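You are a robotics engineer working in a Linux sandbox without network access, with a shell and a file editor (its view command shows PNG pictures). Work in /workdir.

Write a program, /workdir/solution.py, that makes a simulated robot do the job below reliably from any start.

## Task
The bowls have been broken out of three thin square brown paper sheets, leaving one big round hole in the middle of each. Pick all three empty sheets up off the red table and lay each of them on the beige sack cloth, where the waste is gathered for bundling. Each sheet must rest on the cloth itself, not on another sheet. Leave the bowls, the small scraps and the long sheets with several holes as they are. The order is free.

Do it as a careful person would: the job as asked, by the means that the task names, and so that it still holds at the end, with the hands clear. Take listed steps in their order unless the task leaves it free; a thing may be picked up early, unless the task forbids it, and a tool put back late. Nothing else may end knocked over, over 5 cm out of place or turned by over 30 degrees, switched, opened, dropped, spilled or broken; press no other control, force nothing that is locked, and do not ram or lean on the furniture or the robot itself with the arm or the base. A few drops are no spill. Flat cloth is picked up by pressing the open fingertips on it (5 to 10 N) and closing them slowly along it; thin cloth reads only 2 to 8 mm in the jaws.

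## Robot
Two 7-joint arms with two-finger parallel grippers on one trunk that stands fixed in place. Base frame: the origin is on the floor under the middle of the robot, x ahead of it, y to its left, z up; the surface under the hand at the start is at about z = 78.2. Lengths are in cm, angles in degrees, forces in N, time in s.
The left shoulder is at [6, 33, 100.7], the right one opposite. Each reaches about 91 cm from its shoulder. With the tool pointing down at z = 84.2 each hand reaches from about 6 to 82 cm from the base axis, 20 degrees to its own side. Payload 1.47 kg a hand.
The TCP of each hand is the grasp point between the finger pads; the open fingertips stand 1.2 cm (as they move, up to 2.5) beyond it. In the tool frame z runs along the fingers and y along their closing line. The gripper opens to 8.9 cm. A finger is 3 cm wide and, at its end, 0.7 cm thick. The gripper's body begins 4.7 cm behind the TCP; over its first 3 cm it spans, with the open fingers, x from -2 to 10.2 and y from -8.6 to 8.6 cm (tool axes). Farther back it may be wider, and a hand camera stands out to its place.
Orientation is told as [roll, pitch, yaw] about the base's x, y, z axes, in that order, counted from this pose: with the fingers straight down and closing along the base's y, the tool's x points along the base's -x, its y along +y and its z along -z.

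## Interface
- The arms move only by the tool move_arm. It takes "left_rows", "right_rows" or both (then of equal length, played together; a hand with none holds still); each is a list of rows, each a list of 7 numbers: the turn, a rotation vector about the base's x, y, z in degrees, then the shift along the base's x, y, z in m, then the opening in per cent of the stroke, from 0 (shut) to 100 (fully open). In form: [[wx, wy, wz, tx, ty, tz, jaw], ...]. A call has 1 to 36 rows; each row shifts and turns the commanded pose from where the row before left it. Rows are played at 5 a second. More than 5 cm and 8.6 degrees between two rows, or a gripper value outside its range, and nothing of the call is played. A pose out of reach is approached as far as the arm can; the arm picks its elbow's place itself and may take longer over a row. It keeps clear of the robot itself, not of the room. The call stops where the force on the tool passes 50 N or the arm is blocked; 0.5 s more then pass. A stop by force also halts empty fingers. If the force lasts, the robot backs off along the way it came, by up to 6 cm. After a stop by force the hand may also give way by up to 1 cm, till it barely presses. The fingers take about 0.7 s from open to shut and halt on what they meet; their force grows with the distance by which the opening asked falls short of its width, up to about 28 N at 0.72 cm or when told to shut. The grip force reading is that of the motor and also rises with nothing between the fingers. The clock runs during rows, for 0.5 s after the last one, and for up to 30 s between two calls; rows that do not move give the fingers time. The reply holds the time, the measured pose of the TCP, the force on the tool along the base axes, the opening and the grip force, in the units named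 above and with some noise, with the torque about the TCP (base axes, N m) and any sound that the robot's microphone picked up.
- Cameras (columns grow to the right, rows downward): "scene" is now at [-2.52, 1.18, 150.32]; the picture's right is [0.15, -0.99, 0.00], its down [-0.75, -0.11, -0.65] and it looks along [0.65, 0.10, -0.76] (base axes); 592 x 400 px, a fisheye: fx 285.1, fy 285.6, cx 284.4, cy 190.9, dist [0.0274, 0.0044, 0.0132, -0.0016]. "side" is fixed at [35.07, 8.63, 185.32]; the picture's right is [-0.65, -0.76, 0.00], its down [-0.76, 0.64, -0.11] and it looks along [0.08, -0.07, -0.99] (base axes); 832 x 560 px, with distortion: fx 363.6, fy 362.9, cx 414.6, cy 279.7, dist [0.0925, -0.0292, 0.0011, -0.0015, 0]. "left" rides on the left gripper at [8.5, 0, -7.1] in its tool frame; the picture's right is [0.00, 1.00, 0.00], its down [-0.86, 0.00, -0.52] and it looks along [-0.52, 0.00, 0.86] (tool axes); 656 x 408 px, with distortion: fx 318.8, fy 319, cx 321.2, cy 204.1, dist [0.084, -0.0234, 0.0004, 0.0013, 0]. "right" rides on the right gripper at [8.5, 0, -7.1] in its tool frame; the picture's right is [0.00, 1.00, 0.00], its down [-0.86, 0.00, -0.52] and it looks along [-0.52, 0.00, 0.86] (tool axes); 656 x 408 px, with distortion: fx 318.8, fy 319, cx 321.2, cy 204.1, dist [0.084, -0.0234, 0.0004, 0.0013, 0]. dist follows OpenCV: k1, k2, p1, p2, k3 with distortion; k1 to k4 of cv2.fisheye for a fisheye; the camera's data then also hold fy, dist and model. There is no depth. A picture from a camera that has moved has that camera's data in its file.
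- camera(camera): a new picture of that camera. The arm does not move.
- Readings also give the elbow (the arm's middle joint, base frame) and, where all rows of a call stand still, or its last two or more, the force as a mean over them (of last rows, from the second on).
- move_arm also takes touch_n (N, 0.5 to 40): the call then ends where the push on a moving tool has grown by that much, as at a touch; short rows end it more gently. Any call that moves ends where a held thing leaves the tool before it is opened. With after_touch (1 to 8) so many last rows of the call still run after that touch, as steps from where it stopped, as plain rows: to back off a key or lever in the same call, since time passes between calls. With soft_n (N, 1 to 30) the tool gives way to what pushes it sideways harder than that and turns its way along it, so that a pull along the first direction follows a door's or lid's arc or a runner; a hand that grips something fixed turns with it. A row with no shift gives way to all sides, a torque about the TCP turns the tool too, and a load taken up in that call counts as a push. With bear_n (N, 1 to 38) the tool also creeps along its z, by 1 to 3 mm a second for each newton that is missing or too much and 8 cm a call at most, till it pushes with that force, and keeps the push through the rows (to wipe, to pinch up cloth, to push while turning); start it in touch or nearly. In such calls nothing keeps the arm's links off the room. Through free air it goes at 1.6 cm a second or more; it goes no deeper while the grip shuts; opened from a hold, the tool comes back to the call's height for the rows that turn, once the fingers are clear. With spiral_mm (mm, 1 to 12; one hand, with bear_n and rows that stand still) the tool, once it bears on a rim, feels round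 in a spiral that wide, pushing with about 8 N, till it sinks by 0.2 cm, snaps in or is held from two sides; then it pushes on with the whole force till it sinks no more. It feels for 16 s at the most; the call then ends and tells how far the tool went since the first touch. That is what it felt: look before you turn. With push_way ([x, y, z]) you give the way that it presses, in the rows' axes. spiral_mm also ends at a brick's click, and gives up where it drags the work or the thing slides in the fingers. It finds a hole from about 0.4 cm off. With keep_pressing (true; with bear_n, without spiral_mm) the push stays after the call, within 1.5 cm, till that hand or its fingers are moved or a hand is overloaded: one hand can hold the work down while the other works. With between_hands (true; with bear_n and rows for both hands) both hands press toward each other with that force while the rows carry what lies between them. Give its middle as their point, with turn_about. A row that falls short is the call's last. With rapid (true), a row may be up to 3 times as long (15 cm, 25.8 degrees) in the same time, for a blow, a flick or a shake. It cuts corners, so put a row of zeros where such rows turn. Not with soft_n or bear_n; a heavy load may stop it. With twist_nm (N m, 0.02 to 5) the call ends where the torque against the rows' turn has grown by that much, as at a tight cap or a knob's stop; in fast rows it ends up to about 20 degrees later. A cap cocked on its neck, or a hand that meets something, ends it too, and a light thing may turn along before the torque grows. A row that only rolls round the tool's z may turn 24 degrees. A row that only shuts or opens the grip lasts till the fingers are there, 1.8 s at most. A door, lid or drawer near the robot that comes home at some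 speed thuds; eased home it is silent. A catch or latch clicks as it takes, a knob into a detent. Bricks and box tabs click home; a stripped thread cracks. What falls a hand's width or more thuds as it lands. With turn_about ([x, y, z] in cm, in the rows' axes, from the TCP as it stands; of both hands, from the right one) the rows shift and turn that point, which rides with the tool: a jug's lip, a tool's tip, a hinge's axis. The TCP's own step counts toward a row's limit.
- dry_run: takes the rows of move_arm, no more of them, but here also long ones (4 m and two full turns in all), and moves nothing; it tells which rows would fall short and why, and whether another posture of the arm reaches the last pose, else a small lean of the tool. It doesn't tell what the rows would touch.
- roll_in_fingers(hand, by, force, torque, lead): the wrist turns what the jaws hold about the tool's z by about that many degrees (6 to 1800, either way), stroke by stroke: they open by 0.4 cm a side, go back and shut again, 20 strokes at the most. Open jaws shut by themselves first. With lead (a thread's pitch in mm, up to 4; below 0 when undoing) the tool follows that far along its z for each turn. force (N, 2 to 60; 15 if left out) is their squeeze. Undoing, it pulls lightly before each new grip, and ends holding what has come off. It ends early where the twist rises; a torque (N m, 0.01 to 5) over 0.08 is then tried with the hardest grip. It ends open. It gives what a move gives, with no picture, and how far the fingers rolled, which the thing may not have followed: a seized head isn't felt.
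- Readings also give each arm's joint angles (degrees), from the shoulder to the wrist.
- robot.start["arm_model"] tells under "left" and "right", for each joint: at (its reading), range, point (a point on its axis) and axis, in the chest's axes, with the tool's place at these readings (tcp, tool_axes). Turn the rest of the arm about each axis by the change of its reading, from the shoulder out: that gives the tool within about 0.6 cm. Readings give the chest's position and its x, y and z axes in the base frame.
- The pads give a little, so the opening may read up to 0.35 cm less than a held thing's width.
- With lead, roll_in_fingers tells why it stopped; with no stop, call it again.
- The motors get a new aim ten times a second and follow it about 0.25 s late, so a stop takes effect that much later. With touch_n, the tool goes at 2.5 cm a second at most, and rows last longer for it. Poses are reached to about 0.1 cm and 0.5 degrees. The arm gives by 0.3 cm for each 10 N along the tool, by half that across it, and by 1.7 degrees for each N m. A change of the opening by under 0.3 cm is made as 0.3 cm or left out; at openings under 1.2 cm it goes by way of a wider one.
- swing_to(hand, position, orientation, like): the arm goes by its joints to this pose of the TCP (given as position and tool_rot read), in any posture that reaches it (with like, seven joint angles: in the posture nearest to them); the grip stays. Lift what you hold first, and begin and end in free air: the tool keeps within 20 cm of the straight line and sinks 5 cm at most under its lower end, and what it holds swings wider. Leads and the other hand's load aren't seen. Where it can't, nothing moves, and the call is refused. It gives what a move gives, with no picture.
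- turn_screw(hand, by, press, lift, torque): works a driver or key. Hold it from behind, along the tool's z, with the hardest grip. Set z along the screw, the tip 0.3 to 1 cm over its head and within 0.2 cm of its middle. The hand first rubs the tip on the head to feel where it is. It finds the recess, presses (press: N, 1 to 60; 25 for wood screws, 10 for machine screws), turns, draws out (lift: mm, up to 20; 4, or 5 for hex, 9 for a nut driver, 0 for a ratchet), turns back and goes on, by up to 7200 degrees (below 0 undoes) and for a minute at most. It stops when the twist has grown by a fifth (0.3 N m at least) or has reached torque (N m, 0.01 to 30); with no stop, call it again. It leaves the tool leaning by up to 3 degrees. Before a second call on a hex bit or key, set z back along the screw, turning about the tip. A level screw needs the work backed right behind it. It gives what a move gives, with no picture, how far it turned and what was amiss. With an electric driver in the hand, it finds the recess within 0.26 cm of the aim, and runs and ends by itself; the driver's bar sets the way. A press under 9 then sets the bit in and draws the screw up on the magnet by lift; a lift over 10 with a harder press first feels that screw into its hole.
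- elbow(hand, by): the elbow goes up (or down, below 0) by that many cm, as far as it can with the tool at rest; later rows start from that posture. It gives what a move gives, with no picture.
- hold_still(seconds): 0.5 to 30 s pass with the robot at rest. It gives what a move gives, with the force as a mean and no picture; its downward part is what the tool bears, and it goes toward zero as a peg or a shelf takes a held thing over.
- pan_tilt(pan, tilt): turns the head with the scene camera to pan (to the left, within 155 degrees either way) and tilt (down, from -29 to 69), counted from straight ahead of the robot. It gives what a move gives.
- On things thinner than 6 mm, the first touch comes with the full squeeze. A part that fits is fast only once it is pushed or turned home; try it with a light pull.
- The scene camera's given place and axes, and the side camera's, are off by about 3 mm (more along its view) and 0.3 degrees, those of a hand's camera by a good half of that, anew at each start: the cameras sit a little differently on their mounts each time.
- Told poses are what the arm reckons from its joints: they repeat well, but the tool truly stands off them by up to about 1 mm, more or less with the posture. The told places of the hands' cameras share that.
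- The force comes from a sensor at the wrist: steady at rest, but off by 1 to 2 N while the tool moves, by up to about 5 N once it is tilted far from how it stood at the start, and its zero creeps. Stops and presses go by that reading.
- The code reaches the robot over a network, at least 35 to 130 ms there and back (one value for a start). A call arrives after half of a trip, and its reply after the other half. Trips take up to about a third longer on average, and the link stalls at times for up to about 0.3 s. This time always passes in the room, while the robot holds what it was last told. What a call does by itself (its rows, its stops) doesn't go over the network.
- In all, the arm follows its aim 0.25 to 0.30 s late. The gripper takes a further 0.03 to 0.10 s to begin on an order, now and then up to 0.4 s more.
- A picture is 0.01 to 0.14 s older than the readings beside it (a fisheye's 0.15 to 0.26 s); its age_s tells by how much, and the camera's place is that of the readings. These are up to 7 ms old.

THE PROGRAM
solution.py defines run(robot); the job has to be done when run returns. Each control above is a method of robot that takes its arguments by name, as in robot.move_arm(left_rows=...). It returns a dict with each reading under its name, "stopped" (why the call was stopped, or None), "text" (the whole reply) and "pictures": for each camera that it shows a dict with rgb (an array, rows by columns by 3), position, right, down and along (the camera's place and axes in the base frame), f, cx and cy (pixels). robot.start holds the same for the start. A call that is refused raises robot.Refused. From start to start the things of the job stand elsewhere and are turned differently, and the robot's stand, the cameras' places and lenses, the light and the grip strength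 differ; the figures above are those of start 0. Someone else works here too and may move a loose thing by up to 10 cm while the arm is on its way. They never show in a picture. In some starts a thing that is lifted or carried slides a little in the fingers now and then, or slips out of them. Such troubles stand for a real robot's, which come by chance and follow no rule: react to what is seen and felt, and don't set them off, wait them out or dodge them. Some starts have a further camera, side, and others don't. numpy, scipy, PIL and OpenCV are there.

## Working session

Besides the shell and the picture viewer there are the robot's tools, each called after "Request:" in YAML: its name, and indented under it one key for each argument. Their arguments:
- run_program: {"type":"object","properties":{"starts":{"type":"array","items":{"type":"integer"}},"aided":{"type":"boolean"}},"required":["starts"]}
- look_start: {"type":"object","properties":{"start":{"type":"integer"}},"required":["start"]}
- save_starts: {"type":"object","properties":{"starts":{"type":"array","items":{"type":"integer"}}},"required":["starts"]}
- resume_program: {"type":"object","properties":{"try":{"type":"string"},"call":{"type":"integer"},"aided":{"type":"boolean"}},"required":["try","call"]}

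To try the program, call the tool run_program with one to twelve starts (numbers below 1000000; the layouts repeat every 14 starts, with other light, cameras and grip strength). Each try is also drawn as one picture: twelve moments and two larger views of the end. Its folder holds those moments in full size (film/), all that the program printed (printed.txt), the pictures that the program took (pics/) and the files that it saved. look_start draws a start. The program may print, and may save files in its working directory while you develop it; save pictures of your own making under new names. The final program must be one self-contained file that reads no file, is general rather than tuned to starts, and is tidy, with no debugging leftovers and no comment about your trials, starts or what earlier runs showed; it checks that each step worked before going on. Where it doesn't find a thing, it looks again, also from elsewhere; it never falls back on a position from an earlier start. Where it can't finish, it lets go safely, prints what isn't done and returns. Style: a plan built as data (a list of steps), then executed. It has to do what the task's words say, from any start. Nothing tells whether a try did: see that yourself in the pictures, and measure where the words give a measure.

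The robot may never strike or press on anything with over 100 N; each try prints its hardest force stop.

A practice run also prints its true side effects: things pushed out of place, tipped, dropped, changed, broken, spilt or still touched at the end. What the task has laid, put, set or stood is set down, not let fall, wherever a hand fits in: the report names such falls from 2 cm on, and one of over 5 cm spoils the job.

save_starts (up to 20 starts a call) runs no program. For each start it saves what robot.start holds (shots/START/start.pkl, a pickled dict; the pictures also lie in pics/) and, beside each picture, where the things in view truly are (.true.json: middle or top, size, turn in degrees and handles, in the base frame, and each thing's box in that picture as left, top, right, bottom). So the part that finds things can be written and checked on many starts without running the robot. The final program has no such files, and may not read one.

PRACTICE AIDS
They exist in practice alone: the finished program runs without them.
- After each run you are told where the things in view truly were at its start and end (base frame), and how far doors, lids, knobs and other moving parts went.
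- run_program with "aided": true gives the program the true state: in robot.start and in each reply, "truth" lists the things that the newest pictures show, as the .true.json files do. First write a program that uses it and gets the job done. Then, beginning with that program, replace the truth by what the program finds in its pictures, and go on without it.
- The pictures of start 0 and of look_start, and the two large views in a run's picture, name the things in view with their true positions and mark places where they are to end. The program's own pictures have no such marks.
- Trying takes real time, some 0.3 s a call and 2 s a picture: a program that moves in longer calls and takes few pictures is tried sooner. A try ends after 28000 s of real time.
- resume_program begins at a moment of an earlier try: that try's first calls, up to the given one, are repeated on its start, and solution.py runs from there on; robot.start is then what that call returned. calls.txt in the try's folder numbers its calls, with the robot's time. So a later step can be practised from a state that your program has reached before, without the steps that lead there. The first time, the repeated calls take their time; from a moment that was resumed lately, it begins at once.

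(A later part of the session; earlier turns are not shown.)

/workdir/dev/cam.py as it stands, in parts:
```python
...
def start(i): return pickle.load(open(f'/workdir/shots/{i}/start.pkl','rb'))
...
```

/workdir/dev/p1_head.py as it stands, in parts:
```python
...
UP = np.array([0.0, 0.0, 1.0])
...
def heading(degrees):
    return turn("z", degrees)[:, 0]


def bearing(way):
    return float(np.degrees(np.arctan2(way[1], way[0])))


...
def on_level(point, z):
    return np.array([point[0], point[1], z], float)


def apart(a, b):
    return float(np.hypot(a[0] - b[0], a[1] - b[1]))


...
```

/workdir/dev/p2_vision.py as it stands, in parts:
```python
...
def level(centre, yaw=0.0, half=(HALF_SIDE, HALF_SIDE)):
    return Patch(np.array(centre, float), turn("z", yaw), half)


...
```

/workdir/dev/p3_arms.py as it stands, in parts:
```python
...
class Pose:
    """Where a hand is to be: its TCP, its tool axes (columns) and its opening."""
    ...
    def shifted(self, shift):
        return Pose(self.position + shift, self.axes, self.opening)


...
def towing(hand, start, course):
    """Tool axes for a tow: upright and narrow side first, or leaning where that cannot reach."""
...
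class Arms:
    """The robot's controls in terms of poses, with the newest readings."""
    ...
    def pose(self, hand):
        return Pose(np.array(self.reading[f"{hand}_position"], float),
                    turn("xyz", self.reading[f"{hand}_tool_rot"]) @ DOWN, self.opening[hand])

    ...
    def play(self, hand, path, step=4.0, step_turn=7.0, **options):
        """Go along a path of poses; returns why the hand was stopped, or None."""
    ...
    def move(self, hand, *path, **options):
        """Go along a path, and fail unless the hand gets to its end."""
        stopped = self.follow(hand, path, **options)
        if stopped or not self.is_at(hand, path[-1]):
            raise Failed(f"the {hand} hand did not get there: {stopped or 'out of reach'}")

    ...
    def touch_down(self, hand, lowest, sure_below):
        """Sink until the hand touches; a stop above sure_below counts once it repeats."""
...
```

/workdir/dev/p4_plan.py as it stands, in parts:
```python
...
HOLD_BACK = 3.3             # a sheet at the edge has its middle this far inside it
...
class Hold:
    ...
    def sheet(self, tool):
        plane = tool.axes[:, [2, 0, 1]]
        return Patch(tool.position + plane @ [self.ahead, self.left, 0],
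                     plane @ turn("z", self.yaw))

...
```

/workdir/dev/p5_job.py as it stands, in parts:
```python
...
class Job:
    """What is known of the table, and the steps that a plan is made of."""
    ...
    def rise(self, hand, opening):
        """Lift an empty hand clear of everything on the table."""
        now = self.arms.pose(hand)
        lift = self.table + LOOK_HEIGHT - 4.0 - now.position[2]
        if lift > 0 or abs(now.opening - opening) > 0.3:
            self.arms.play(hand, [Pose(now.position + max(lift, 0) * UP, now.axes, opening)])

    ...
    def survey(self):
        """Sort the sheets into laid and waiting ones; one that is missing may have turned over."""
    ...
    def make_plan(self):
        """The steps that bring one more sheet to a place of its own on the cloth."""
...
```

```bash
cd /workdir/dev; cat > hang.py <<'E'
import re,glob,numpy as np
rows=[]
for d in sorted(glob.glob('../runs/0[2-4]*')):
    if int(d.split('/')[-1][:3])<22: continue
    try: L=open(d+'/printed.txt').read().split('\n')
    except: continue
    edge=None
    for i,l in enumerate(L):
        m=re.search(r'look_down .* edge ([\d.]+)',l)
        if m: edge=float(m.group(1))
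        if 'touch [' in l and edge and i+1<len(L):
            P=lambda s:re.match(r"\s+\. ([\d.]+) (\w) \[([^]]*)\] \[([^]]*)\] F\[([^]]*)\].*?\] (\w*) *\['\[([^]]*)\] (\S+) (\S+)'",s)
            a,b=P(l),P(L[i+1])
            if not(a and b) or b.group(6)=='touch': continue
            f=lambda s:np.array([float(v) for v in s.split(',')])
            pa,pb=f(a.group(3)),f(b.group(3))
            if pb[0]>edge or abs(pb[1]-pa[1])>0.6: continue
            sb=f(b.group(7))
            rows.append((sb[0]-pb[0],pb[0]-edge,pb[2]-pa[2],*f(b.group(5)),sb[0]-edge,d.split('/')[-1],b.group(2),b.group(1)))
rows.sort()
print(len(rows))
for r in rows[:22]+rows[-8:]: print('lag %.2f fx-edge %.2f dz %.2f F %.1f %.1f %.1f  sheet-edge %.2f %s %s %s'%r)
a=np.array([r[:7] for r in rows])
print(np.percentile(a[:,0],[1,5,25,50,75,95]).round(2),np.percentile(a[:,1],[1,25,50,75,99]).round(2))
E
python3 hang.py
```

```text
160
lag -2.85 fx-edge -2.15 dz -0.06 F -1.6 0.1 1.3  sheet-edge -5.00 041_start3 r 238.4
lag 3.11 fx-edge -2.07 dz -0.04 F 0.6 0.5 0.0  sheet-edge 1.04 037_start6 r 460.8
lag 4.82 fx-edge -1.76 dz 0.03 F 0.4 0.0 0.5  sheet-edge 3.06 028_start9 r 206.1
lag 4.93 fx-edge -2.00 dz -0.03 F 0.0 0.0 0.3  sheet-edge 2.93 027_start3 r 107.1
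lag 4.95 fx-edge -1.96 dz 0.06 F 0.0 -0.1 -0.2  sheet-edge 2.99 028_start10 r 345.1
lag 4.95 fx-edge -1.88 dz -0.07 F 0.1 0.1 -0.3  sheet-edge 3.07 039_start5 l 53.5
lag 4.95 fx-edge -1.86 dz 0.06 F 0.1 -0.3 -0.2  sheet-edge 3.09 028_start5 r 77.1
lag 4.97 fx-edge -2.02 dz -0.04 F 0.2 0.1 -0.1  sheet-edge 2.95 035_start9 r 348.6
lag 4.99 fx-edge -1.99 dz 0.03 F 0.3 -0.1 0.0  sheet-edge 3.00 027_start3 r 297.7
lag 5.00 fx-edge -2.00 dz -0.03 F 0.2 -0.3 -0.1  sheet-edge 3.00 027_start3 r 357.4
lag 5.01 fx-edge -2.21 dz -0.05 F 0.1 -0.4 -0.2  sheet-edge 2.80 038_start10 r 253.0
lag 5.01 fx-edge -2.05 dz 0.01 F 0.2 0.2 0.0  sheet-edge 2.96 038_start9 r 167.4
lag 5.02 fx-edge -2.00 dz 0.00 F 0.3 0.0 0.2  sheet-edge 3.02 027_start3 r 266.5
lag 5.03 fx-edge -2.17 dz -0.10 F 0.1 0.3 -0.1  sheet-edge 2.86 038_start5 l 52.8
lag 5.04 fx-edge -2.01 dz -0.02 F 0.3 0.2 -0.4  sheet-edge 3.03 028_start5 l 164.0
lag 5.09 fx-edge -2.04 dz -0.06 F -0.1 0.5 0.0  sheet-edge 3.05 028_start6 r 374.2
lag 5.09 fx-edge -2.03 dz -0.14 F 0.1 0.3 -0.1  sheet-edge 3.06 038_start21 r 90.5
lag 5.09 fx-edge -2.03 dz -0.04 F -2.0 -0.4 -0.2  sheet-edge 3.06 038_start3 r 652.4
lag 5.09 fx-edge -1.94 dz -0.12 F -0.3 0.3 0.4  sheet-edge 3.15 034_start4209 r 234.3
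lag 5.10 fx-edge -2.13 dz -0.04 F 0.2 -0.4 -0.6  sheet-edge 2.97 027_start8 l 173.8
lag 5.10 fx-edge -2.12 dz -0.14 F 0.1 -0.4 -0.1  sheet-edge 2.98 027_start8 l 83.6
lag 5.10 fx-edge -1.83 dz -0.03 F 1.9 -0.3 3.1  sheet-edge 3.27 038_start5 r 246.1
lag 6.82 fx-edge -2.03 dz 0.02 F 0.2 0.7 0.2  sheet-edge 4.79 038_start6 r 283.0
lag 6.84 fx-edge -2.07 dz -0.06 F -1.5 0.1 0.0  sheet-edge 4.77 026_start6 l 42.1
lag 6.84 fx-edge -2.10 dz -0.08 F 0.1 0.5 0.0  sheet-edge 4.74 028_start6 r 361.4
lag 6.91 fx-edge -2.04 dz -0.02 F 1.7 0.5 3.5  sheet-edge 4.87 027_start6 l 232.3
lag 6.96 fx-edge -2.06 dz 0.01 F 0.1 0.0 0.5  sheet-edge 4.90 038_start21 r 77.1
lag 7.09 fx-edge -2.18 dz -0.13 F 0.1 0.0 0.4  sheet-edge 4.91 035_start0 r 66.6
lag 7.24 fx-edge -2.18 dz -0.01 F 0.6 0.0 0.4  sheet-edge 5.06 040_start0 r 29.6
lag 7.27 fx-edge -2.22 dz -0.04 F 0.2 0.1 0.3  sheet-edge 5.05 038_start9 l 51.9
[4.12 4.99 5.15 5.24 5.31 6.79] [-2.25 -2.12 -2.01 -1.92 -1.79]
```

```bash
cd /workdir/dev; cat > e19.py <<'E'


# repeat the tow to the edge with the true state; variants by OPEN
OPEN=0.0
CYCLES=45
def _truth(job,near):
    s=[t for t in job.arms.reading['truth'] if 'pressed' in t['name']]
    return min(s,key=lambda t:apart(t['centre'],near)) if s else None
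def _tow(job,hand,goal,w,lead):
    tip={0.0:2.42,6.0:2.1,7.0:1.87,7.5:1.73}[w]
    lag=np.sqrt(6.7**2-(w/2+0.7)**2)-1.5+0.14
    way=heading(bearing(goal-job.sheet.centre)); start=job.sheet.centre+lead*way; touch=job.table+tip
    axes=towing(hand,start,bearing(way))
    F=lambda p,z:Pose(on_level(p,z),axes,w)
    job.arms.move(hand,F(start,touch+3),F(start,touch+0.8),step=3.0)
    job.arms.touch_down(hand,touch-2,touch+0.2)
    z=job.arms.pose(hand).position[2]; stop=goal+lag*way; step=max(0.25,apart(start,stop)/33); n=0
    for press in (0.05,0.0,-0.05):
        now=job.arms.pose(hand); n+=1
        if not job.arms.play(hand,[Pose(on_level(now.position,z-press),axes,w),F(stop,z-press)],step=step,touch_n=15.0): break
    end=job.arms.pose(hand); force=job.arms.reading[hand+'_force']
    job.arms.play(hand,[end.shifted(0.2*UP-way),end.shifted(3*UP-2*way)],step=1.5)
    t=_truth(job,goal)
    if t is None or apart(t['centre'],goal)>9 or t['centre'][2]<70: return None
    job.sheet=level(t['centre'],t['yaw'])
    return (t['centre'][0]-goal[0],t['centre'][1]-goal[1],z-job.table,force,n,t['yaw'])
def run(robot):
    job=Job(robot); job.survey(); rng=np.random.default_rng(int(robot.start['pictures']['scene']['rgb'][::7,::7].sum()))
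    plan=job.make_plan()
    for step,a in plan:
        if step==job.hang_over: hand=a['hand']; break
        step(**a)
    job.rise(hand,0.0); out=[]
    for c in range(CYCLES):
        y=job.sheet.centre[1]
        r=_tow(job,hand,np.array([np.polyval(job.edge,y)+HOLD_BACK+rng.normal(0,0.1),y,78.5]),OPEN,2.0 if not OPEN else 1.0)
        print('CYC',c,r and [np.round(v,2).tolist() for v in r])
        if r is None: out.append(-9); break
        out.append(r[0])
        y=np.clip(y+rng.uniform(-1,1),8,14)
        if _tow(job,hand,np.array([np.polyval(job.edge,y)+rng.uniform(5.2,6.5),y,78.5]),0.0,3.0) is None: print('lost inward'); break
    print('OPEN',OPEN,hand,len(out),np.sort(out).round(1)[:5].tolist(),np.median(out).round(2),np.sort(out).round(1)[-4:].tolist(),'over',int((np.array(out)>0.9).sum()))
E
cat p1_head.py p2_vision.py p3_arms.py p4_plan.py p5_job.py e19.py > ../solution.py
```

```text
(no output)
```

Request:
run_program:
  starts: [3,6,0,9]
  aided: true

```text
start 3: the program ran to its end; ended at 919 s after 379 calls; force stops 0; side effects: none; picture: runs/042_start3/film.png
truly, at the start (base frame, cm): pressed paper sheet middle [39.0, 35.5, 78.5], turned -35.0 degrees; sack cloth middle [80.7, -25.9, 79.0], its own corners [[69.3, 5.0, 78.3], [54.2, -39.8, 78.5], [91.3, -57.5, 79.4], [107.5, -9.9, 78.8]], 94% lying open; pressed paper sheet middle [40.6, 0.3, 78.4], turned -56.0 degrees; pressed paper sheet middle [41.5, -27.2, 78.5], turned -46.0 degrees; paper offcut middle [61.3, 21.8, 78.7], turned -89.0 degrees; paper offcut middle [60.2, 27.3, 78.5], turned -90.0 degrees; paper offcut middle [64.6, 19.4, 78.5], turned -86.0 degrees; long paper trimming middle [63.6, 26.0, 79.2], its own corners [[56.8, 31.6, 79.0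], [60.0, 27.0, 79.6], [71.0, 21.0, 78.5], [57.9, 32.5, 78.9]], 100% lying open; paper offcut middle [65.1, 23.7, 78.7], turned -90.0 degrees; paper offcut middle [62.4, 28.0, 78.7], turned -90.0 degrees; paper offcut middle [63.4, 27.4, 78.9], turned -89.0 degrees; paper offcut middle [62.0, 31.6, 80.9], turned -99.0 degrees; paper offcut middle [61.6, 32.9, 78.4], turned -90.0 degrees; paper offcut middle [70.4, 26.3, 80.6], turned -90.0 degrees; foil paper bowl middle [70.9, 36.2, 79.9], turned -60.0 degrees; long paper trimming middle [74.6, 32.7, 81.6], its own corners [[73.2, 39.4, 80.7], [70.4, 28.7, 81.7], [76.2, 27.4, 82.0], [75.9, 36.2, 81.4]], 100% lying open
truly, at the end (base frame, cm): pressed paper sheet middle [39.0, 35.5, 78.5], turned -35.0 degrees; sack cloth middle [80.7, -25.9, 79.0], its own corners [[69.3, 5.0, 78.3], [54.2, -39.8, 78.5], [91.3, -57.5, 79.4], [107.5, -9.9, 78.8]], 94% lying open; pressed paper sheet middle [35.9, 9.5, 78.4], turned -56.0 degrees; pressed paper sheet middle [41.5, -27.2, 78.5], turned -46.0 degrees; paper offcut middle [61.3, 21.8, 78.7], turned -89.0 degrees; paper offcut middle [64.6, 19.4, 78.5], turned -86.0 degrees; paper offcut middle [60.2, 27.3, 78.5], turned -90.0 degrees; paper offcut middle [65.1, 23.7, 78.7], turned -90.0 degrees; long paper trimming middle [63.6, 26.0, 79.2], its own corners [[56.8, 31.6, 79.0], [60.0, 27.0, 79.6], [71.0, 21.0, 78.5], [57.9, 32.5, 78.9]], 100% lying open; paper offcut middle [62.4, 28.0, 78.7], turned -90.0 degrees; paper offcut middle [63.4, 27.4, 78.9], turned -89.0 degrees; paper offcut middle [62.0, 31.6, 80.9], turned -99.0 degrees; paper offcut middle [61.6, 32.9, 78.4], turned -90.0 degrees; kitchen scale tare button middle [34.4, 68.5, 80.1], slid to -0.0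 (shut 0.0, open 0.2); paper offcut middle [70.4, 26.3, 80.6], turned -90.0 degrees; kitchen scale middle [43.0, 74.0, 79.1], turned -90.0 degrees
truly, parts that move: kitchen scale tare button slides from 0 (shut) to 2 (open) mm: -0 at the start, -0 to -0 on the way, -0 at the end
CYC 0 [-0.33, 0.44, 2.39, [-0.2, 0.0, 0.3], 1, -58.0]
CYC 1 [-0.3, 0.1, 2.39, [0.0, 0.0, 0.1], 1, -56.0]
CYC 2 [0.12, 0.0, 2.37, [1.9, -0.6, 3.7], 1, -56.0]
CYC 3 [-0.12, 0.1, 2.4, [-0.2, 0.1, 0.2], 1, -56.0]
CYC 4 [-0.11, 0.1, 2.38, [-0.4, -0.2, 0.7], 1, -56.0]
CYC 5 [-0.05, 0.0, 2.39, [1.8, -0.4, 3.6], 1, -56.0]
CYC 6 [-0.38, 0.0, 2.38, [-0.2, -0.1, 0.2], 1, -56.0]
CYC 7 [-0.22, 0.0, 2.38, [-0.1, 0.0, 0.6], 1, -56.0]
CYC 8 [-0.26, -0.1, 2.39, [0.5, 0.3, 0.7], 1, -55.0]
CYC 9 [0.05, -0.1, 2.4, [1.8, -0.4, 3.5], 1, -56.0]
CYC 10 [-0.13, -0.1, 2.39, [2.3, -0.6, 3.4], 1, -56.0]
CYC 11 [-0.02, 0.0, 2.42, [1.7, -0.6, 3.4], 1, -56.0]
CYC 12 [-0.16, -0.1, 2.38, [0.2, -0.1, 0.0], 1, -56.0]
CYC 13 [-0.23, 0.1, 2.38, [0.4, 0.3, 0.2], 1, -56.0]
CYC 14 [0.04, 0.1, 2.39, [2.4, -0.6, 3.4], 1, -56.0]
CYC 15 [-0.23, -0.1, 2.39, [0.7, -0.2, -0.2], 1, -56.0]
CYC 16 [-0.17, -0.1, 2.38, [0.2, -0.4, 0.1], 1, -56.0]
CYC 17 [-0.17, 0.1, 2.4, [1.7, -0.9, 3.1], 1, -56.0]
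CYC 18 [-0.07, 0.1, 2.4, [1.9, -0.4, 2.9], 1, -56.0]
CYC 19 [0.16, 0.0, 2.38, [1.9, -1.1, 3.5], 1, -56.0]
CYC 20 [-0.11, 0.0, 2.41, [0.4, 0.2, 0.0], 1, -56.0]
CYC 21 [-0.07, 0.0, 2.39, [1.8, -0.8, 3.2], 1, -56.0]
CYC 22 [0.03, 0.1, 2.39, [0.9, -0.6, 3.4], 1, -56.0]
CYC 23 [-0.2, 0.0, 2.4, [0.1, -0.1, 0.2], 1, -56.0]
CYC 24 [0.07, 0.0, 2.39, [1.3, 0.0, 2.6], 1, -56.0]
CYC 25 [-0.17, 0.0, 2.4, [1.1, -0.2, 1.3], 1, -56.0]
CYC 26 [-0.03, 0.1, 2.39, [1.5, -0.7, 3.5], 1, -56.0]
CYC 27 [-0.09, 0.0, 2.38, [1.8, -0.5, 3.6], 1, -56.0]
CYC 28 [-0.06, 0.1, 2.41, [1.8, -0.1, 3.4], 1, -56.0]
CYC 29 [-0.38, 0.1, 2.41, [0.1, 0.2, 0.2], 1, -56.0]
CYC 30 [-0.03, 0.0, 2.37, [0.2, -0.1, 1.3], 1, -56.0]
CYC 31 [-0.08, 0.0, 2.38, [0.3, 0.4, 0.6], 1, -56.0]
CYC 32 [-0.09, 0.0, 2.4, [1.4, -0.1, 3.6], 1, -56.0]
CYC 33 [-0.06, -0.1, 2.41, [1.8, -0.4, 3.8], 1, -56.0]
CYC 34 [-0.23, 0.0, 2.38, [0.2, 0.1, 0.5], 1, -56.0]
CYC 35 [-0.27, 0.0, 2.4, [0.0, -0.1, 0.0], 1, -56.0]
CYC 36 [0.05, 0.1, 2.39, [1.9, -0.3, 3.4], 1, -56.0]
CYC 37 [-0.23, 0.0, 2.4, [0.3, 0.1, 0.7], 1, -56.0]
CYC 38 [0.04, 0.0, 2.4, [1.9, -0.3, 4.2], 1, -56.0]
CYC 39 [-0.04, 0.1, 2.4, [1.6, -0.5, 3.2], 1, -56.0]
CYC 40 [0.02, 0.1, 2.4, [1.7, -0.4, 3.8], 1, -56.0]
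CYC 41 [-0.36, 0.1, 2.4, [0.1, -0.1, 0.3], 1, -56.0]
CYC 42 [-0.28, -0.1, 2.4, [-0.1, 0.1, 0.4], 1, -56.0]
CYC 43 [0.08, 0.0, 2.38, [0.3, 0.0, 2.7], 1, -56.0]
CYC 44 [-0.15, 0.0, 2.4, [-0.3, -0.1, 0.3], 1, -56.0]
OPEN 0.0 right 45 [-0.4, -0.4, -0.4, -0.3, -0.3] -0.11 [0.1, 0.1, 0.1, 0.2] over 0

start 6: the program crashed; ended at 26 s after 14 calls; force stops 0; side effects: pressed sheet is still touched; picture: runs/042_start6/film.png
truly, at the start (base frame, cm): pressed paper sheet middle [39.3, 20.0, 78.5], turned -90.0 degrees; sack cloth middle [80.7, -25.9, 79.0], its own corners [[69.3, 5.0, 78.3], [54.2, -39.8, 78.5], [91.3, -57.5, 79.4], [107.5, -9.9, 78.8]], 94% lying open; pressed paper sheet middle [37.8, -4.3, 78.4], turned 171.0 degrees; pressed paper sheet middle [39.2, -41.3, 78.5], turned 170.0 degrees; paper offcut middle [61.3, 21.8, 78.7], turned -89.0 degrees; paper offcut middle [64.6, 19.4, 78.5], turned -86.0 degrees; paper offcut middle [60.2, 27.3, 78.5], turned -90.0 degrees; paper offcut middle [65.1, 23.7, 78.7], turned -90.0 degrees; long paper trimming middle [63.6, 26.0, 79.2], its own corners [[56.8, 31.6, 79.0], [60.0, 27.0, 79.6], [71.0, 21.0, 78.5], [57.9, 32.5, 78.9]], 100% lying open; paper offcut middle [62.4, 28.0, 78.7], turned -90.0 degrees; paper offcut middle [63.4, 27.4, 78.9], turned -89.0 degrees; paper offcut middle [62.0, 31.6, 80.9], turned -99.0 degrees; paper offcut middle [70.4, 26.3, 80.6], turned -90.0 degrees; paper offcut middle [61.6, 32.9, 78.4], turned -90.0 degrees
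truly, at the end (base frame, cm): pressed paper sheet middle [41.7, 27.6, 78.6], turned -91.0 degrees; sack cloth middle [80.7, -25.9, 79.0], its own corners [[69.3, 5.0, 78.3], [54.2, -39.8, 78.5], [91.3, -57.5, 79.4], [107.5, -9.9, 78.8]], 94% lying open; pressed paper sheet middle [37.8, -4.3, 78.4], turned 171.0 degrees; pressed paper sheet middle [39.2, -41.3, 78.5], turned 170.0 degrees; paper offcut middle [61.3, 21.8, 78.7], turned -89.0 degrees; paper offcut middle [60.2, 27.3, 78.5], turned -90.0 degrees; paper offcut middle [62.4, 28.0, 78.7], turned -90.0 degrees; paper offcut middle [64.6, 19.4, 78.5], turned -86.0 degrees; long paper trimming middle [63.6, 26.0, 79.2], its own corners [[56.8, 31.6, 79.0], [60.0, 27.0, 79.6], [71.0, 21.0, 78.5], [57.9, 32.5, 78.9]], 100% lying open; paper offcut middle [65.1, 23.7, 78.7], turned -90.0 degrees; paper offcut middle [63.4, 27.4, 78.9], turned -89.0 degrees; paper offcut middle [62.0, 31.6, 80.9], turned -99.0 degrees; paper offcut middle [61.6, 32.9, 78.4], turned -90.0 degrees; paper offcut middle [70.4, 26.3, 80.6], turned -90.0 degrees; foil paper bowl middle [70.9, 36.2, 79.9], turned -60.0 degrees; long paper trimming middle [74.6, 32.7, 81.6], its own corners [[73.2, 39.4, 80.7], [70.4, 28.7, 81.7], [76.2, 27.4, 82.0], [75.9, 36.2, 81.4]], 100% lying open
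truly, parts that move: kitchen scale tare button slides from 0 (shut) to 2 (open) mm: -0 at the start, -0 to -0 on the way, -0 at the end
Traceback (most recent call last):
  File "solution.py", line 1064, in run
    step(**a)
    ~~~~^^^^^
  File "solution.py", line 861, in slide
    self.tow(hand, self.sheet.centre + (goal - self.sheet.centre) / np.ceil(distance / LEG))
    ~~~~~~~~^^^^^^^^^^^^^^^^^^^^^^^^^^^^^^^^^^^^^^^^^^^^^^^^^^^^^^^^^^^^^^^^^^^^^^^^^^^^^^^^
  File "solution.py", line 886, in tow
    self.check_footing(hand, z - TIP)
    ~~~~~~~~~~~~~~~~~~^^^^^^^^^^^^^^^
  File "solution.py", line 900, in check_footing
    self.check_sheet(hand)
    ~~~~~~~~~~~~~~~~^^^^^^
  File "solution.py", line 787, in check_sheet
    raise Failed("the sheet has moved")
<run_path>.Failed: the sheet has moved

start 0: the program ran to its end; ended at 888 s after 370 calls; force stops 0; side effects: none; picture: runs/042_start0/film.png
truly, at the start (base frame, cm): pressed paper sheet middle [36.5, 29.0, 78.5], turned -10.0 degrees; sack cloth middle [80.7, -20.9, 79.0], its own corners [[69.3, 10.0, 78.3], [54.2, -34.8, 78.5], [91.3, -52.5, 79.4], [107.5, -4.9, 78.8]], 94% lying open; pressed paper sheet middle [37.7, 7.7, 78.4], turned -177.0 degrees; pressed paper sheet middle [40.8, -17.6, 78.5], turned 107.0 degrees; paper offcut middle [61.3, 26.8, 78.7], turned -89.0 degrees; paper offcut middle [60.2, 32.3, 78.5], turned -90.0 degrees; paper offcut middle [64.6, 24.4, 78.5], turned -86.0 degrees; long paper trimming middle [63.6, 31.0, 79.2], its own corners [[56.8, 36.6, 79.0], [60.0, 32.0, 79.6], [71.0, 26.0, 78.5], [57.9, 37.5, 78.9]], 100% lying open; paper offcut middle [65.1, 28.7, 78.7], turned -90.0 degrees; paper offcut middle [62.4, 33.0, 78.7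], turned -90.0 degrees; paper offcut middle [63.4, 32.4, 78.9], turned -89.0 degrees; paper offcut middle [62.0, 36.6, 80.9], turned -99.0 degrees; paper offcut middle [61.6, 37.9, 78.4], turned -90.0 degrees; paper offcut middle [70.4, 31.3, 80.6], turned -90.0 degrees; long paper trimming middle [74.6, 37.7, 81.6], its own corners [[73.2, 44.4, 80.7], [70.4, 33.7, 81.7], [76.2, 32.4, 82.0], [75.9, 41.2, 81.4]], 100% lying open; foil paper bowl middle [70.9, 41.2, 79.9], turned -60.0 degrees
truly, at the end (base frame, cm): pressed paper sheet middle [36.0, 29.4, 78.5], turned -11.0 degrees; sack cloth middle [80.7, -20.9, 79.0], its own corners [[69.3, 10.0, 78.3], [54.2, -34.8, 78.5], [91.3, -52.5, 79.4], [107.5, -4.9, 78.8]], 94% lying open; pressed paper sheet middle [35.2, 11.4, 78.4], turned 168.0 degrees; pressed paper sheet middle [40.8, -17.6, 78.5], turned 107.0 degrees; paper offcut middle [61.3, 26.8, 78.7], turned -89.0 degrees; paper offcut middle [64.6, 24.4, 78.5], turned -86.0 degrees; paper offcut middle [60.2, 32.3, 78.5], turned -90.0 degrees; paper offcut middle [65.1, 28.7, 78.7], turned -90.0 degrees; long paper trimming middle [63.6, 31.0, 79.2], its own corners [[56.8, 36.6, 79.0], [60.0, 32.0, 79.6], [71.0, 26.0, 78.5], [57.9, 37.5, 78.9]], 100% lying open; paper offcut middle [62.4, 33.0, 78.7], turned -90.0 degrees; paper offcut middle [63.4, 32.4, 78.9], turned -89.0 degrees; kitchen scale tare button middle [34.4, 73.5, 80.1], slid to -0.0 (shut 0.0, open 0.2); paper offcut middle [62.0, 36.6, 80.9], turned -99.0 degrees; paper offcut middle [61.6, 37.9, 78.4], turned -90.0 degrees; paper offcut middle [70.4, 31.3, 80.6], turned -90.0 degrees; kitchen scale middle [43.0, 79.0, 79.1], turned -90.0 degrees
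truly, parts that move: kitchen scale tare button slides from 0 (shut) to 2 (open) mm: -0 at the start, -0 to -0 on the way, -0 at the end
CYC 0 [1.91, -0.14, 2.48, [0.0, 0.2, 0.3], 1, -176.0]
CYC 1 [0.17, 0.3, 2.44, [2.5, -0.7, 3.4], 1, -175.0]
CYC 2 [-0.27, 0.3, 2.45, [0.2, 0.1, -0.3], 1, -175.0]
CYC 3 [-0.15, 0.2, 2.45, [-0.1, 0.4, 0.4], 1, -174.0]
CYC 4 [0.17, 0.3, 2.48, [2.3, -0.3, 3.6], 1, -173.0]
CYC 5 [0.08, 0.2, 2.44, [2.3, -0.3, 3.4], 1, -172.0]
CYC 6 [-0.14, -0.4, 2.43, [0.2, 0.3, 0.1], 1, -178.0]
CYC 7 [0.18, -0.1, 2.45, [2.5, -0.7, 3.7], 1, 180.0]
CYC 8 [-0.09, -0.2, 2.45, [0.1, -0.1, 0.2], 1, 178.0]
CYC 9 [-0.04, -0.2, 2.45, [-1.0, -0.6, 0.2], 1, 177.0]
CYC 10 [-0.14, -0.2, 2.45, [0.7, 0.0, 0.3], 1, 177.0]
CYC 11 [-0.02, -0.2, 2.45, [0.2, 0.1, 0.1], 1, 177.0]
CYC 12 [-0.03, -0.2, 2.47, [2.2, -0.9, 3.7], 1, 176.0]
CYC 13 [-0.13, -0.3, 2.46, [0.5, 0.1, 0.1], 1, 176.0]
CYC 14 [0.12, -0.3, 2.47, [0.2, 0.0, -0.1], 1, 174.0]
CYC 15 [-0.12, -0.4, 2.45, [0.6, 0.1, 0.0], 1, 174.0]
CYC 16 [0.19, -0.2, 2.44, [1.8, -0.6, 3.5], 1, 174.0]
CYC 17 [0.2, -0.2, 2.45, [2.2, -0.5, 3.3], 1, 176.0]
CYC 18 [0.0, -0.2, 2.44, [0.4, 0.0, 0.0], 1, 176.0]
CYC 19 [0.21, -0.1, 2.46, [2.0, -0.6, 3.4], 1, 174.0]
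CYC 20 [-0.13, -0.1, 2.45, [-0.1, -0.1, 0.2], 1, 173.0]
CYC 21 [-0.08, -0.1, 2.46, [1.9, -0.7, 3.7], 1, 172.0]
CYC 22 [0.2, -0.1, 2.45, [1.5, -1.3, 3.3], 1, 170.0]
CYC 23 [-0.04, -0.1, 2.45, [0.1, 0.2, 0.1], 1, 169.0]
CYC 24 [0.09, 0.0, 2.44, [2.0, -0.8, 3.8], 1, 169.0]
CYC 25 [-0.31, 0.0, 2.45, [0.0, 0.0, 0.1], 1, 169.0]
CYC 26 [-0.05, 0.0, 2.46, [0.3, -0.1, 0.3], 1, 169.0]
CYC 27 [0.16, -0.1, 2.46, [-0.2, 0.2, 0.3], 1, 169.0]
CYC 28 [0.08, -0.1, 2.46, [0.5, -0.4, 1.3], 1, 171.0]
CYC 29 [-0.07, -0.1, 2.46, [0.4, 0.1, 0.2], 1, 170.0]
CYC 30 [-0.09, 0.0, 2.46, [0.0, 0.4, 0.2], 1, 169.0]
CYC 31 [-0.15, 0.0, 2.44, [0.2, 0.3, 0.2], 1, 169.0]
CYC 32 [0.08, 0.0, 2.47, [0.4, 0.3, 0.2], 1, 169.0]
CYC 33 [0.26, 0.1, 2.45, [2.1, 0.2, 3.8], 1, 169.0]
CYC 34 [-0.2, 0.1, 2.44, [-0.2, 0.4, 0.4], 1, 169.0]
CYC 35 [0.01, 0.0, 2.45, [0.2, 0.2, 0.3], 1, 169.0]
CYC 36 [0.05, 0.0, 2.46, [0.2, 0.0, 0.3], 1, 169.0]
CYC 37 [-0.07, 0.0, 2.46, [-0.4, 0.2, 0.4], 1, 169.0]
CYC 38 [-0.11, 0.1, 2.45, [0.0, 0.4, 0.0], 1, 169.0]
CYC 39 [-0.1, -0.1, 2.45, [0.1, -0.1, 0.2], 1, 169.0]
CYC 40 [0.11, 0.0, 2.43, [1.5, -0.3, 3.3], 1, 169.0]
CYC 41 [-0.09, 0.0, 2.43, [-0.2, 0.2, 0.1], 1, 169.0]
CYC 42 [-0.12, 0.0, 2.44, [0.2, -0.3, 0.3], 1, 169.0]
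CYC 43 [-0.05, 0.1, 2.44, [-1.2, -0.1, -0.2], 1, 169.0]
CYC 44 [-0.2, 0.0, 2.44, [0.1, 0.0, -0.1], 1, 169.0]
OPEN 0.0 right 45 [-0.3, -0.3, -0.2, -0.2, -0.2] -0.04 [0.2, 0.2, 0.3, 1.9] over 1

start 9: the program ran to its end; ended at 902 s after 380 calls; force stops 0; side effects: none; picture: runs/042_start9/film.png
truly, at the start (base frame, cm): pressed paper sheet middle [39.5, 17.0, 78.5], turned 91.0 degrees; sack cloth middle [80.7, -30.9, 79.0], its own corners [[69.3, 0.1, 78.3], [54.2, -44.8, 78.5], [91.3, -62.5, 79.4], [107.5, -14.9, 78.8]], 94% lying open; pressed paper sheet middle [39.5, -6.9, 78.4], turned -90.0 degrees; pressed paper sheet middle [36.6, -33.6, 78.5], turned 94.0 degrees; paper offcut middle [61.3, 16.8, 78.7], turned -89.0 degrees; paper offcut middle [64.6, 14.5, 78.5], turned -86.0 degrees; paper offcut middle [65.1, 18.7, 78.7], turned -90.0 degrees; long paper trimming middle [63.6, 21.0, 79.2], its own corners [[56.8, 26.6, 79.0], [60.0, 22.0, 79.6], [71.0, 16.0, 78.5], [57.9, 27.5, 78.9]], 100% lying open; paper offcut middle [60.2, 22.3, 78.5], turned -90.0 degrees; paper offcut middle [63.4, 22.4, 78.9], turned -89.0 degrees; paper offcut middle [62.3, 23.0, 78.7], turned -90.0 degrees; paper offcut middle [62.0, 26.6, 80.9], turned -99.0 degrees; paper offcut middle [70.4, 21.3, 80.6], turned -90.0 degrees; paper offcut middle [61.6, 27.9, 78.4], turned -90.0 degrees; long paper trimming middle [74.6, 27.7, 81.6], its own corners [[73.1, 34.4, 80.7], [70.4, 23.7, 81.7], [76.2, 22.4, 82.0], [75.9, 31.3, 81.4]], 100% lying open; foil paper bowl middle [70.9, 31.2, 79.9], turned -60.0 degrees
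truly, at the end (base frame, cm): pressed paper sheet middle [34.9, 9.6, 78.5], turned 91.0 degrees; sack cloth middle [80.7, -30.9, 79.0], its own corners [[69.3, 0.1, 78.3], [54.2, -44.8, 78.5], [91.3, -62.5, 79.4], [107.5, -14.9, 78.8]], 94% lying open; pressed paper sheet middle [40.2, -9.2, 78.4], turned -87.0 degrees; pressed paper sheet middle [36.6, -33.6, 78.5], turned 94.0 degrees; paper offcut middle [61.3, 16.8, 78.7], turned -89.0 degrees; paper offcut middle [60.2, 22.3, 78.5], turned -90.0 degrees; paper offcut middle [64.6, 14.5, 78.5], turned -86.0 degrees; paper offcut middle [62.3, 23.0, 78.7], turned -90.0 degrees; paper offcut middle [65.1, 18.7, 78.7], turned -90.0 degrees; long paper trimming middle [63.6, 21.0, 79.2], its own corners [[56.8, 26.6, 79.0], [60.0, 22.0, 79.6], [71.0, 16.0, 78.5], [57.9, 27.5, 78.9]], 100% lying open; paper offcut middle [63.4, 22.4, 78.9], turned -89.0 degrees; paper offcut middle [62.0, 26.6, 80.9], turned -99.0 degrees; paper offcut middle [61.6, 27.9, 78.4], turned -90.0 degrees; paper offcut middle [70.4, 21.3, 80.6], turned -90.0 degrees; foil paper bowl middle [70.9, 31.2, 79.9], turned -60.0 degrees; long paper trimming middle [74.6, 27.7, 81.6], its own corners [[73.1, 34.4, 80.7], [70.4, 23.7, 81.7], [76.2, 22.4, 82.0], [75.9, 31.3, 81.4]], 100% lying open
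CYC 0 [0.04, 0.04, 2.4, [0.1, -0.1, 0.1], 1, 90.0]
CYC 1 [0.15, 0.0, 2.4, [0.2, 0.0, 0.2], 1, 90.0]
CYC 2 [0.05, 0.0, 2.38, [0.3, -0.2, 0.2], 1, 90.0]
CYC 3 [0.17, 0.0, 2.39, [2.2, 0.3, 3.9], 1, 90.0]
CYC 4 [0.14, 0.0, 2.37, [0.6, -0.1, 0.3], 1, 90.0]
CYC 5 [-0.03, 0.0, 2.38, [0.4, 0.5, 0.4], 1, 90.0]
CYC 6 [0.18, 0.0, 2.39, [0.5, -0.2, 0.3], 1, 90.0]
CYC 7 [0.05, 0.2, 2.4, [0.4, -0.2, 0.3], 1, 92.0]
CYC 8 [0.09, 0.1, 2.4, [0.5, -0.4, 0.3], 1, 93.0]
CYC 9 [-0.01, 0.3, 2.41, [0.5, -0.2, 0.6], 1, 96.0]
CYC 10 [0.25, 0.2, 2.41, [0.5, 0.1, 0.8], 1, 96.0]
CYC 11 [0.11, 0.1, 2.41, [0.5, -0.1, 0.5], 1, 97.0]
CYC 12 [-0.05, 0.2, 2.39, [0.4, -0.4, 0.5], 1, 96.0]
CYC 13 [0.08, 0.2, 2.41, [0.4, -0.4, 0.9], 1, 93.0]
CYC 14 [1.62, 0.0, 2.39, [0.1, -0.2, 1.0], 1, 91.0]
CYC 15 [0.03, 0.0, 2.4, [0.3, -0.4, 1.0], 1, 90.0]
CYC 16 [0.0, 0.0, 2.41, [0.1, -0.4, 1.4], 1, 90.0]
CYC 17 [0.01, 0.0, 2.39, [-0.1, -0.7, 1.3], 1, 90.0]
CYC 18 [0.1, 0.0, 2.39, [-0.1, -0.5, 1.3], 1, 90.0]
CYC 19 [0.08, 0.0, 2.4, [0.2, -0.5, 1.2], 1, 90.0]
CYC 20 [-0.0, -0.1, 2.4, [0.1, -0.7, 1.5], 1, 88.0]
CYC 21 [0.18, 0.0, 2.4, [1.7, 0.0, 4.8], 1, 90.0]
CYC 22 [0.29, 0.0, 2.4, [0.8, 0.1, 4.6], 1, 89.0]
CYC 23 [0.0, 0.0, 2.39, [-0.2, -0.6, 1.5], 1, 89.0]
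CYC 24 [0.12, -0.1, 2.4, [1.8, 0.3, 5.0], 1, 90.0]
CYC 25 [0.16, -0.1, 2.43, [1.7, 0.0, 5.1], 1, 89.0]
CYC 26 [0.22, -0.1, 2.39, [-0.3, -0.7, 1.8], 1, 89.0]
CYC 27 [-0.03, 0.0, 2.4, [-0.5, -0.3, 1.8], 1, 88.0]
CYC 28 [0.07, -0.1, 2.42, [-0.6, -0.9, 1.9], 1, 88.0]
CYC 29 [0.22, -0.1, 2.39, [-0.7, -0.5, 2.4], 1, 88.0]
CYC 30 [1.97, 0.0, 2.42, [-0.7, -0.7, 2.1], 1, 89.0]
CYC 31 [0.16, -0.1, 2.4, [1.3, -0.8, 4.5], 1, 89.0]
CYC 32 [0.14, -0.1, 2.39, [-0.5, -0.6, 1.6], 1, 90.0]
CYC 33 [0.06, -0.1, 2.39, [-0.6, -1.0, 1.3], 1, 89.0]
CYC 34 [0.04, 0.1, 2.4, [-0.6, -0.8, 1.3], 1, 89.0]
CYC 35 [0.03, -0.1, 2.4, [-0.5, -0.8, 1.2], 1, 89.0]
CYC 36 [0.16, 0.0, 2.4, [-0.6, -0.7, 1.2], 1, 89.0]
CYC 37 [0.14, 0.0, 2.41, [-0.1, -0.9, 1.1], 1, 90.0]
CYC 38 [0.09, 0.1, 2.41, [-0.1, -1.1, 1.0], 1, 92.0]
CYC 39 [0.08, 0.0, 2.39, [-0.2, -1.0, 1.2], 1, 89.0]
CYC 40 [-0.01, 0.0, 2.38, [0.2, -1.4, 1.1], 1, 89.0]
CYC 41 [0.2, -0.1, 2.39, [1.7, -0.7, 4.2], 1, 89.0]
CYC 42 [0.03, 0.0, 2.42, [-0.3, -1.1, 0.9], 1, 89.0]
CYC 43 [-0.03, 0.0, 2.41, [0.1, -1.0, 1.1], 1, 89.0]
CYC 44 [-0.01, 0.0, 2.41, [0.1, -1.0, 1.0], 1, 90.0]
OPEN 0.0 left 45 [-0.1, -0.0, -0.0, -0.0, -0.0] 0.08 [0.2, 0.3, 1.6, 2.0] over 2
```

```bash
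cd /workdir/dev; grep -B6 -A6 ' \. 460.8' ../runs/037_start6/printed.txt | cut -c1-220 | head -16; ls ../runs/041_start3; sed -n 114,117p ../runs/041_start3/calls.txt | cut -c1-600; cat > e20.py <<'E'


def run(robot):
    arms=Arms(robot); arms.opening['right']=0.0
    S=lambda:[(t['centre'],t.get('yaw'),t.get('tilt')) for t in arms.reading.get('truth',[]) if 'pressed' in t['name'] and t['centre'][1]>0]
    print(arms.reading['right_position'],arms.reading['right_force'],S())
E
cat p1_head.py p2_vision.py p3_arms.py p4_plan.py p5_job.py e20.py > ../solution.py
```

```text
      . 449.4 rS [34.49, 11.81, 97.21] [0.2, 0.1, 0.1] F[-0.2, 0.5, -0.2] w8.87 q[67, 12, -11, 102, 2, 66, -124]  ['[37.5, 11.7, 78.5] -175.0 0']
      TRUTH right [((37.5, 11.7, 78.5), -175.0, 0), ((67.9, -32.7, 80.0), 160.0, 179), ((86.4, -40.9, 79.8), -109.0, 4)] [[80.5, -26.1, 78.8]]
 449.4 look_down [] ->  P(37.5,12.0,78.5 y5 t0) edge 29.36 table 78.22 dry=5
 449.4 tow [] ->   dry=5
      . 451.4 r [35.51, 12.04, 81.76] [-0.3, 0.2, 0.0] F[0.4, 0.6, -0.2] w0.0 q[64, 24, -8, 111, 4, 45, -126]  ['[37.5, 11.7, 78.5] -175.0 0']
      . 453.3 r [35.57, 12.0, 80.66] [-0.3, 0.1, 0.1] F[0.2, 0.7, 0.3] w0.0 q[64, 25, -7, 111, 4, 44, -126] touch ['[37.5, 11.7, 78.5] -175.0 0']
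      . 460.8 r [27.29, 12.03, 80.62] [0.2, -0.4, 0.1] F[0.6, 0.5, 0.0] w0.0 q[69, 19, -5, 122, 2, 39, -116]  ['[30.4, 12.0, 78.5] -177.0 0']
      . 462.3 r [29.32, 11.99, 84.66] [0.1, -0.3, -0.3] F[-0.1, 0.2, -0.3] w0.0 q[67, 16, -5, 118, 1, 46, -118]  ['[30.4, 12.0, 78.5] -177.0 0']
      . 463.5 r [29.31, 11.93, 93.13] [0.3, -0.4, -0.3] F[0.3, 0.5, -0.3] w8.87 q[66, 8, -4, 113, 0, 58, -117]  ['[30.4, 12.0, 78.5] -177.0 0']
      . 464.9 rS [29.56, 12.06, 97.17] [0.0, 0.2, 0.2] F[0.2, 0.1, -0.4] w8.87 q[93, 9, -33, 107, 5, 66, -122]  ['[30.4, 12.0, 78.5] -177.0 0']
      TRUTH right [((30.4, 12.0, 78.5), -177.0, 0), ((67.9, -32.7, 80.0), 160.0, 179), ((86.4, -40.9, 79.8), -109.0, 4)] [[80.5, -26.1, 78.8]]
 464.9 look_down [] ->  P(30.5,12.2,78.5 y2 t0) edge 29.37 table 78.22 dry=5
 464.9 tow [] ->   dry=5
calls.txt
film
film.png
pics
printed.txt
solution.py
114 231.1 s move_arm
115 231.2 s camera
116 238.4 s move_arm
117 239.8 s move_arm
```

Request:
resume_program:
  try: "041_start3"
  call: 116
  aided: true

```text
start 3: the program ran to its end; ended at 242 s after 0 calls; force stops 0; side effects: none; picture: runs/043_start3/film.png
truly, at the start (base frame, cm): pressed paper sheet middle [39.0, 35.5, 78.5], turned -35.0 degrees; sack cloth middle [80.7, -25.9, 79.0], its own corners [[69.3, 5.0, 78.3], [54.2, -39.8, 78.5], [91.3, -57.5, 79.4], [107.5, -9.9, 78.8]], 94% lying open; pressed paper sheet middle [40.6, 0.3, 78.4], turned -56.0 degrees; pressed paper sheet middle [41.5, -27.2, 78.5], turned -46.0 degrees; paper offcut middle [61.3, 21.8, 78.7], turned -89.0 degrees; paper offcut middle [60.2, 27.3, 78.5], turned -90.0 degrees; paper offcut middle [64.6, 19.4, 78.5], turned -86.0 degrees; long paper trimming middle [63.6, 26.0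, 79.2], its own corners [[56.8, 31.6, 79.0], [60.0, 27.0, 79.6], [71.0, 21.0, 78.5], [57.9, 32.5, 78.9]], 100% lying open; paper offcut middle [65.1, 23.7, 78.7], turned -90.0 degrees; paper offcut middle [62.4, 28.0, 78.7], turned -90.0 degrees; paper offcut middle [63.4, 27.4, 78.9], turned -89.0 degrees; paper offcut middle [62.0, 31.6, 80.9], turned -99.0 degrees; paper offcut middle [61.6, 32.9, 78.4], turned -90.0 degrees; paper offcut middle [70.4, 26.3, 80.6], turned -90.0 degrees; foil paper bowl middle [70.9, 36.2, 79.9], turned -60.0 degrees; long paper trimming middle [74.6, 32.7, 81.6], its own corners [[73.2, 39.4, 80.7], [70.4, 28.7, 81.7], [76.2, 27.4, 82.0], [75.9, 36.2, 81.4]], 100% lying open
truly, at the end (base frame, cm): pressed paper sheet middle [32.3, 11.8, 78.5], turned -75.0 degrees; sack cloth middle [80.6, -25.9, 78.9], its own corners [[69.3, 5.0, 78.3], [54.0, -40.3, 78.5], [91.2, -57.5, 79.1], [107.5, -9.9, 78.8]], 94% lying open; pressed paper sheet middle [86.3, -41.4, 80.1], turned -107.0 degrees; pressed paper sheet middle [41.7, -27.3, 78.5], turned -42.0 degrees; kitchen scale tare button middle [34.4, 68.5, 80.1], slid to -0.0 (shut 0.0, open 0.2); paper offcut middle [61.3, 21.8, 78.7], turned -89.0 degrees; paper offcut middle [60.2, 27.3, 78.5], turned -90.0 degrees; paper offcut middle [64.6, 19.4, 78.5], turned -86.0 degrees; paper offcut middle [62.4, 28.0, 78.7], turned -90.0 degrees; paper offcut middle [65.1, 23.7, 78.7], turned -90.0 degrees; long paper trimming middle [63.6, 26.0, 79.2], its own corners [[56.8, 31.6, 79.0], [60.0, 27.0, 79.6], [71.0, 21.0, 78.5], [57.9, 32.5, 78.9]], 100% lying open; paper offcut middle [63.4, 27.4, 78.9], turned -89.0 degrees; kitchen scale middle [43.0, 74.0, 79.1], turned -90.0 degrees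; paper offcut middle [62.0, 31.6, 80.9], turned -99.0 degrees; paper offcut middle [61.6, 32.9, 78.4], turned -90.0 degrees; paper offcut middle [70.4, 26.3, 80.6], turned -90.0 degrees
truly, parts that move: kitchen scale tare button slides from 0 (shut) to 2 (open) mm: -0 at the start, -0 to -0 on the way, -0 at the end
[27.58, 11.78, 80.71] [0.3, 0.0, 0.4] [([32.3, 11.8, 78.5], -75.0, 0)]
```

```bash
cd /workdir/dev; cat > hang2.py <<'E'
import re,glob,numpy as np
rows=[]
P=lambda s:re.match(r"\s+\. ([\d.]+) (\w) \[([^]]*)\] \[([^]]*)\] F\[([^]]*)\].*?\] (\w*) *\['\[([^]]*)\] (\S+) (\S+)'",s)
f=lambda s:np.array([float(v) for v in s.split(',')])
for d in sorted(glob.glob('../runs/0[1-4]*')):
    try: L=open(d+'/printed.txt').read().split('\n')
    except: continue
    edge=None
    for i,l in enumerate(L):
        m=re.search(r'look_down .* edge ([\d.]+)',l)
        if m: edge=float(m.group(1))
        if 'touch [' in l and edge and i+1<len(L):
            a,b=P(l),P(L[i+1])
            if not(a and b): continue
            pa,pb=f(a.group(3)),f(b.group(3)); rot=f(b.group(4))
            if abs(rot[0])+abs(rot[1])>3 or abs(pb[2]-pa[2])>0.3 or np.linalg.norm(pb-pa)<4: continue
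            way=(pb-pa)[:2]; n=np.linalg.norm(way); way/=n
            sb=f(b.group(7))
            rows.append(((pb-sb)[:2]@way,n,pb[0]-edge,*f(b.group(5)),d.split('/')[-1],b.group(2),b.group(1),b.group(6)))
for name,sel in (('inside',[r for r in rows if r[2]>0]),('edge',[r for r in rows if r[2]<=0])):
    sel.sort(); print(name,len(sel),'total length',round(sum(r[1] for r in sel)))
    for r in sel[:7]: print('  lag %.2f len %.1f fx-edge %.2f F %.1f %.1f %.1f %s %s %s %s'%r)
E
python3 hang2.py
```

```text
inside 354 total length 5590
  lag 0.26 len 22.1 fx-edge 5.69 F 1.1 -1.3 2.4 023_start5 r 1377.6 
  lag 4.43 len 4.5 fx-edge 4.39 F 0.2 0.3 0.8 019_start9 r 204.9 touch
  lag 4.48 len 10.5 fx-edge 7.59 F 0.2 0.3 0.2 041_start27 r 196.9 touch
  lag 4.50 len 4.2 fx-edge 3.43 F 0.1 0.7 2.3 018_start7 l 67.8 touch
  lag 4.53 len 6.7 fx-edge 8.55 F -0.1 0.8 1.3 021_start21 r 198.2 touch
  lag 4.54 len 7.1 fx-edge 7.63 F 0.2 0.0 1.1 038_start9 r 232.9 touch
  lag 4.55 len 5.4 fx-edge 10.98 F -0.1 0.0 0.2 038_start21 r 259.3 touch
edge 193 total length 1669
  lag -2.85 len 8.1 fx-edge -2.15 F -1.6 0.1 1.3 041_start3 r 238.4 
  lag -0.75 len 18.6 fx-edge -0.41 F 0.6 -2.1 3.5 023_start6 r 196.9 
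  lag 3.11 len 8.3 fx-edge -2.07 F 0.6 0.5 0.0 037_start6 r 460.8 
  lag 4.04 len 20.5 fx-edge -0.13 F 0.5 0.1 -0.3 023_start5 r 1313.0 touch
  lag 4.82 len 7.1 fx-edge -1.76 F 0.4 0.0 0.5 028_start9 r 206.1 
  lag 4.93 len 7.4 fx-edge -2.00 F 0.0 0.0 0.3 027_start3 r 107.1 
  lag 4.95 len 8.5 fx-edge -1.86 F 0.1 -0.3 -0.2 028_start5 r 77.1 
```

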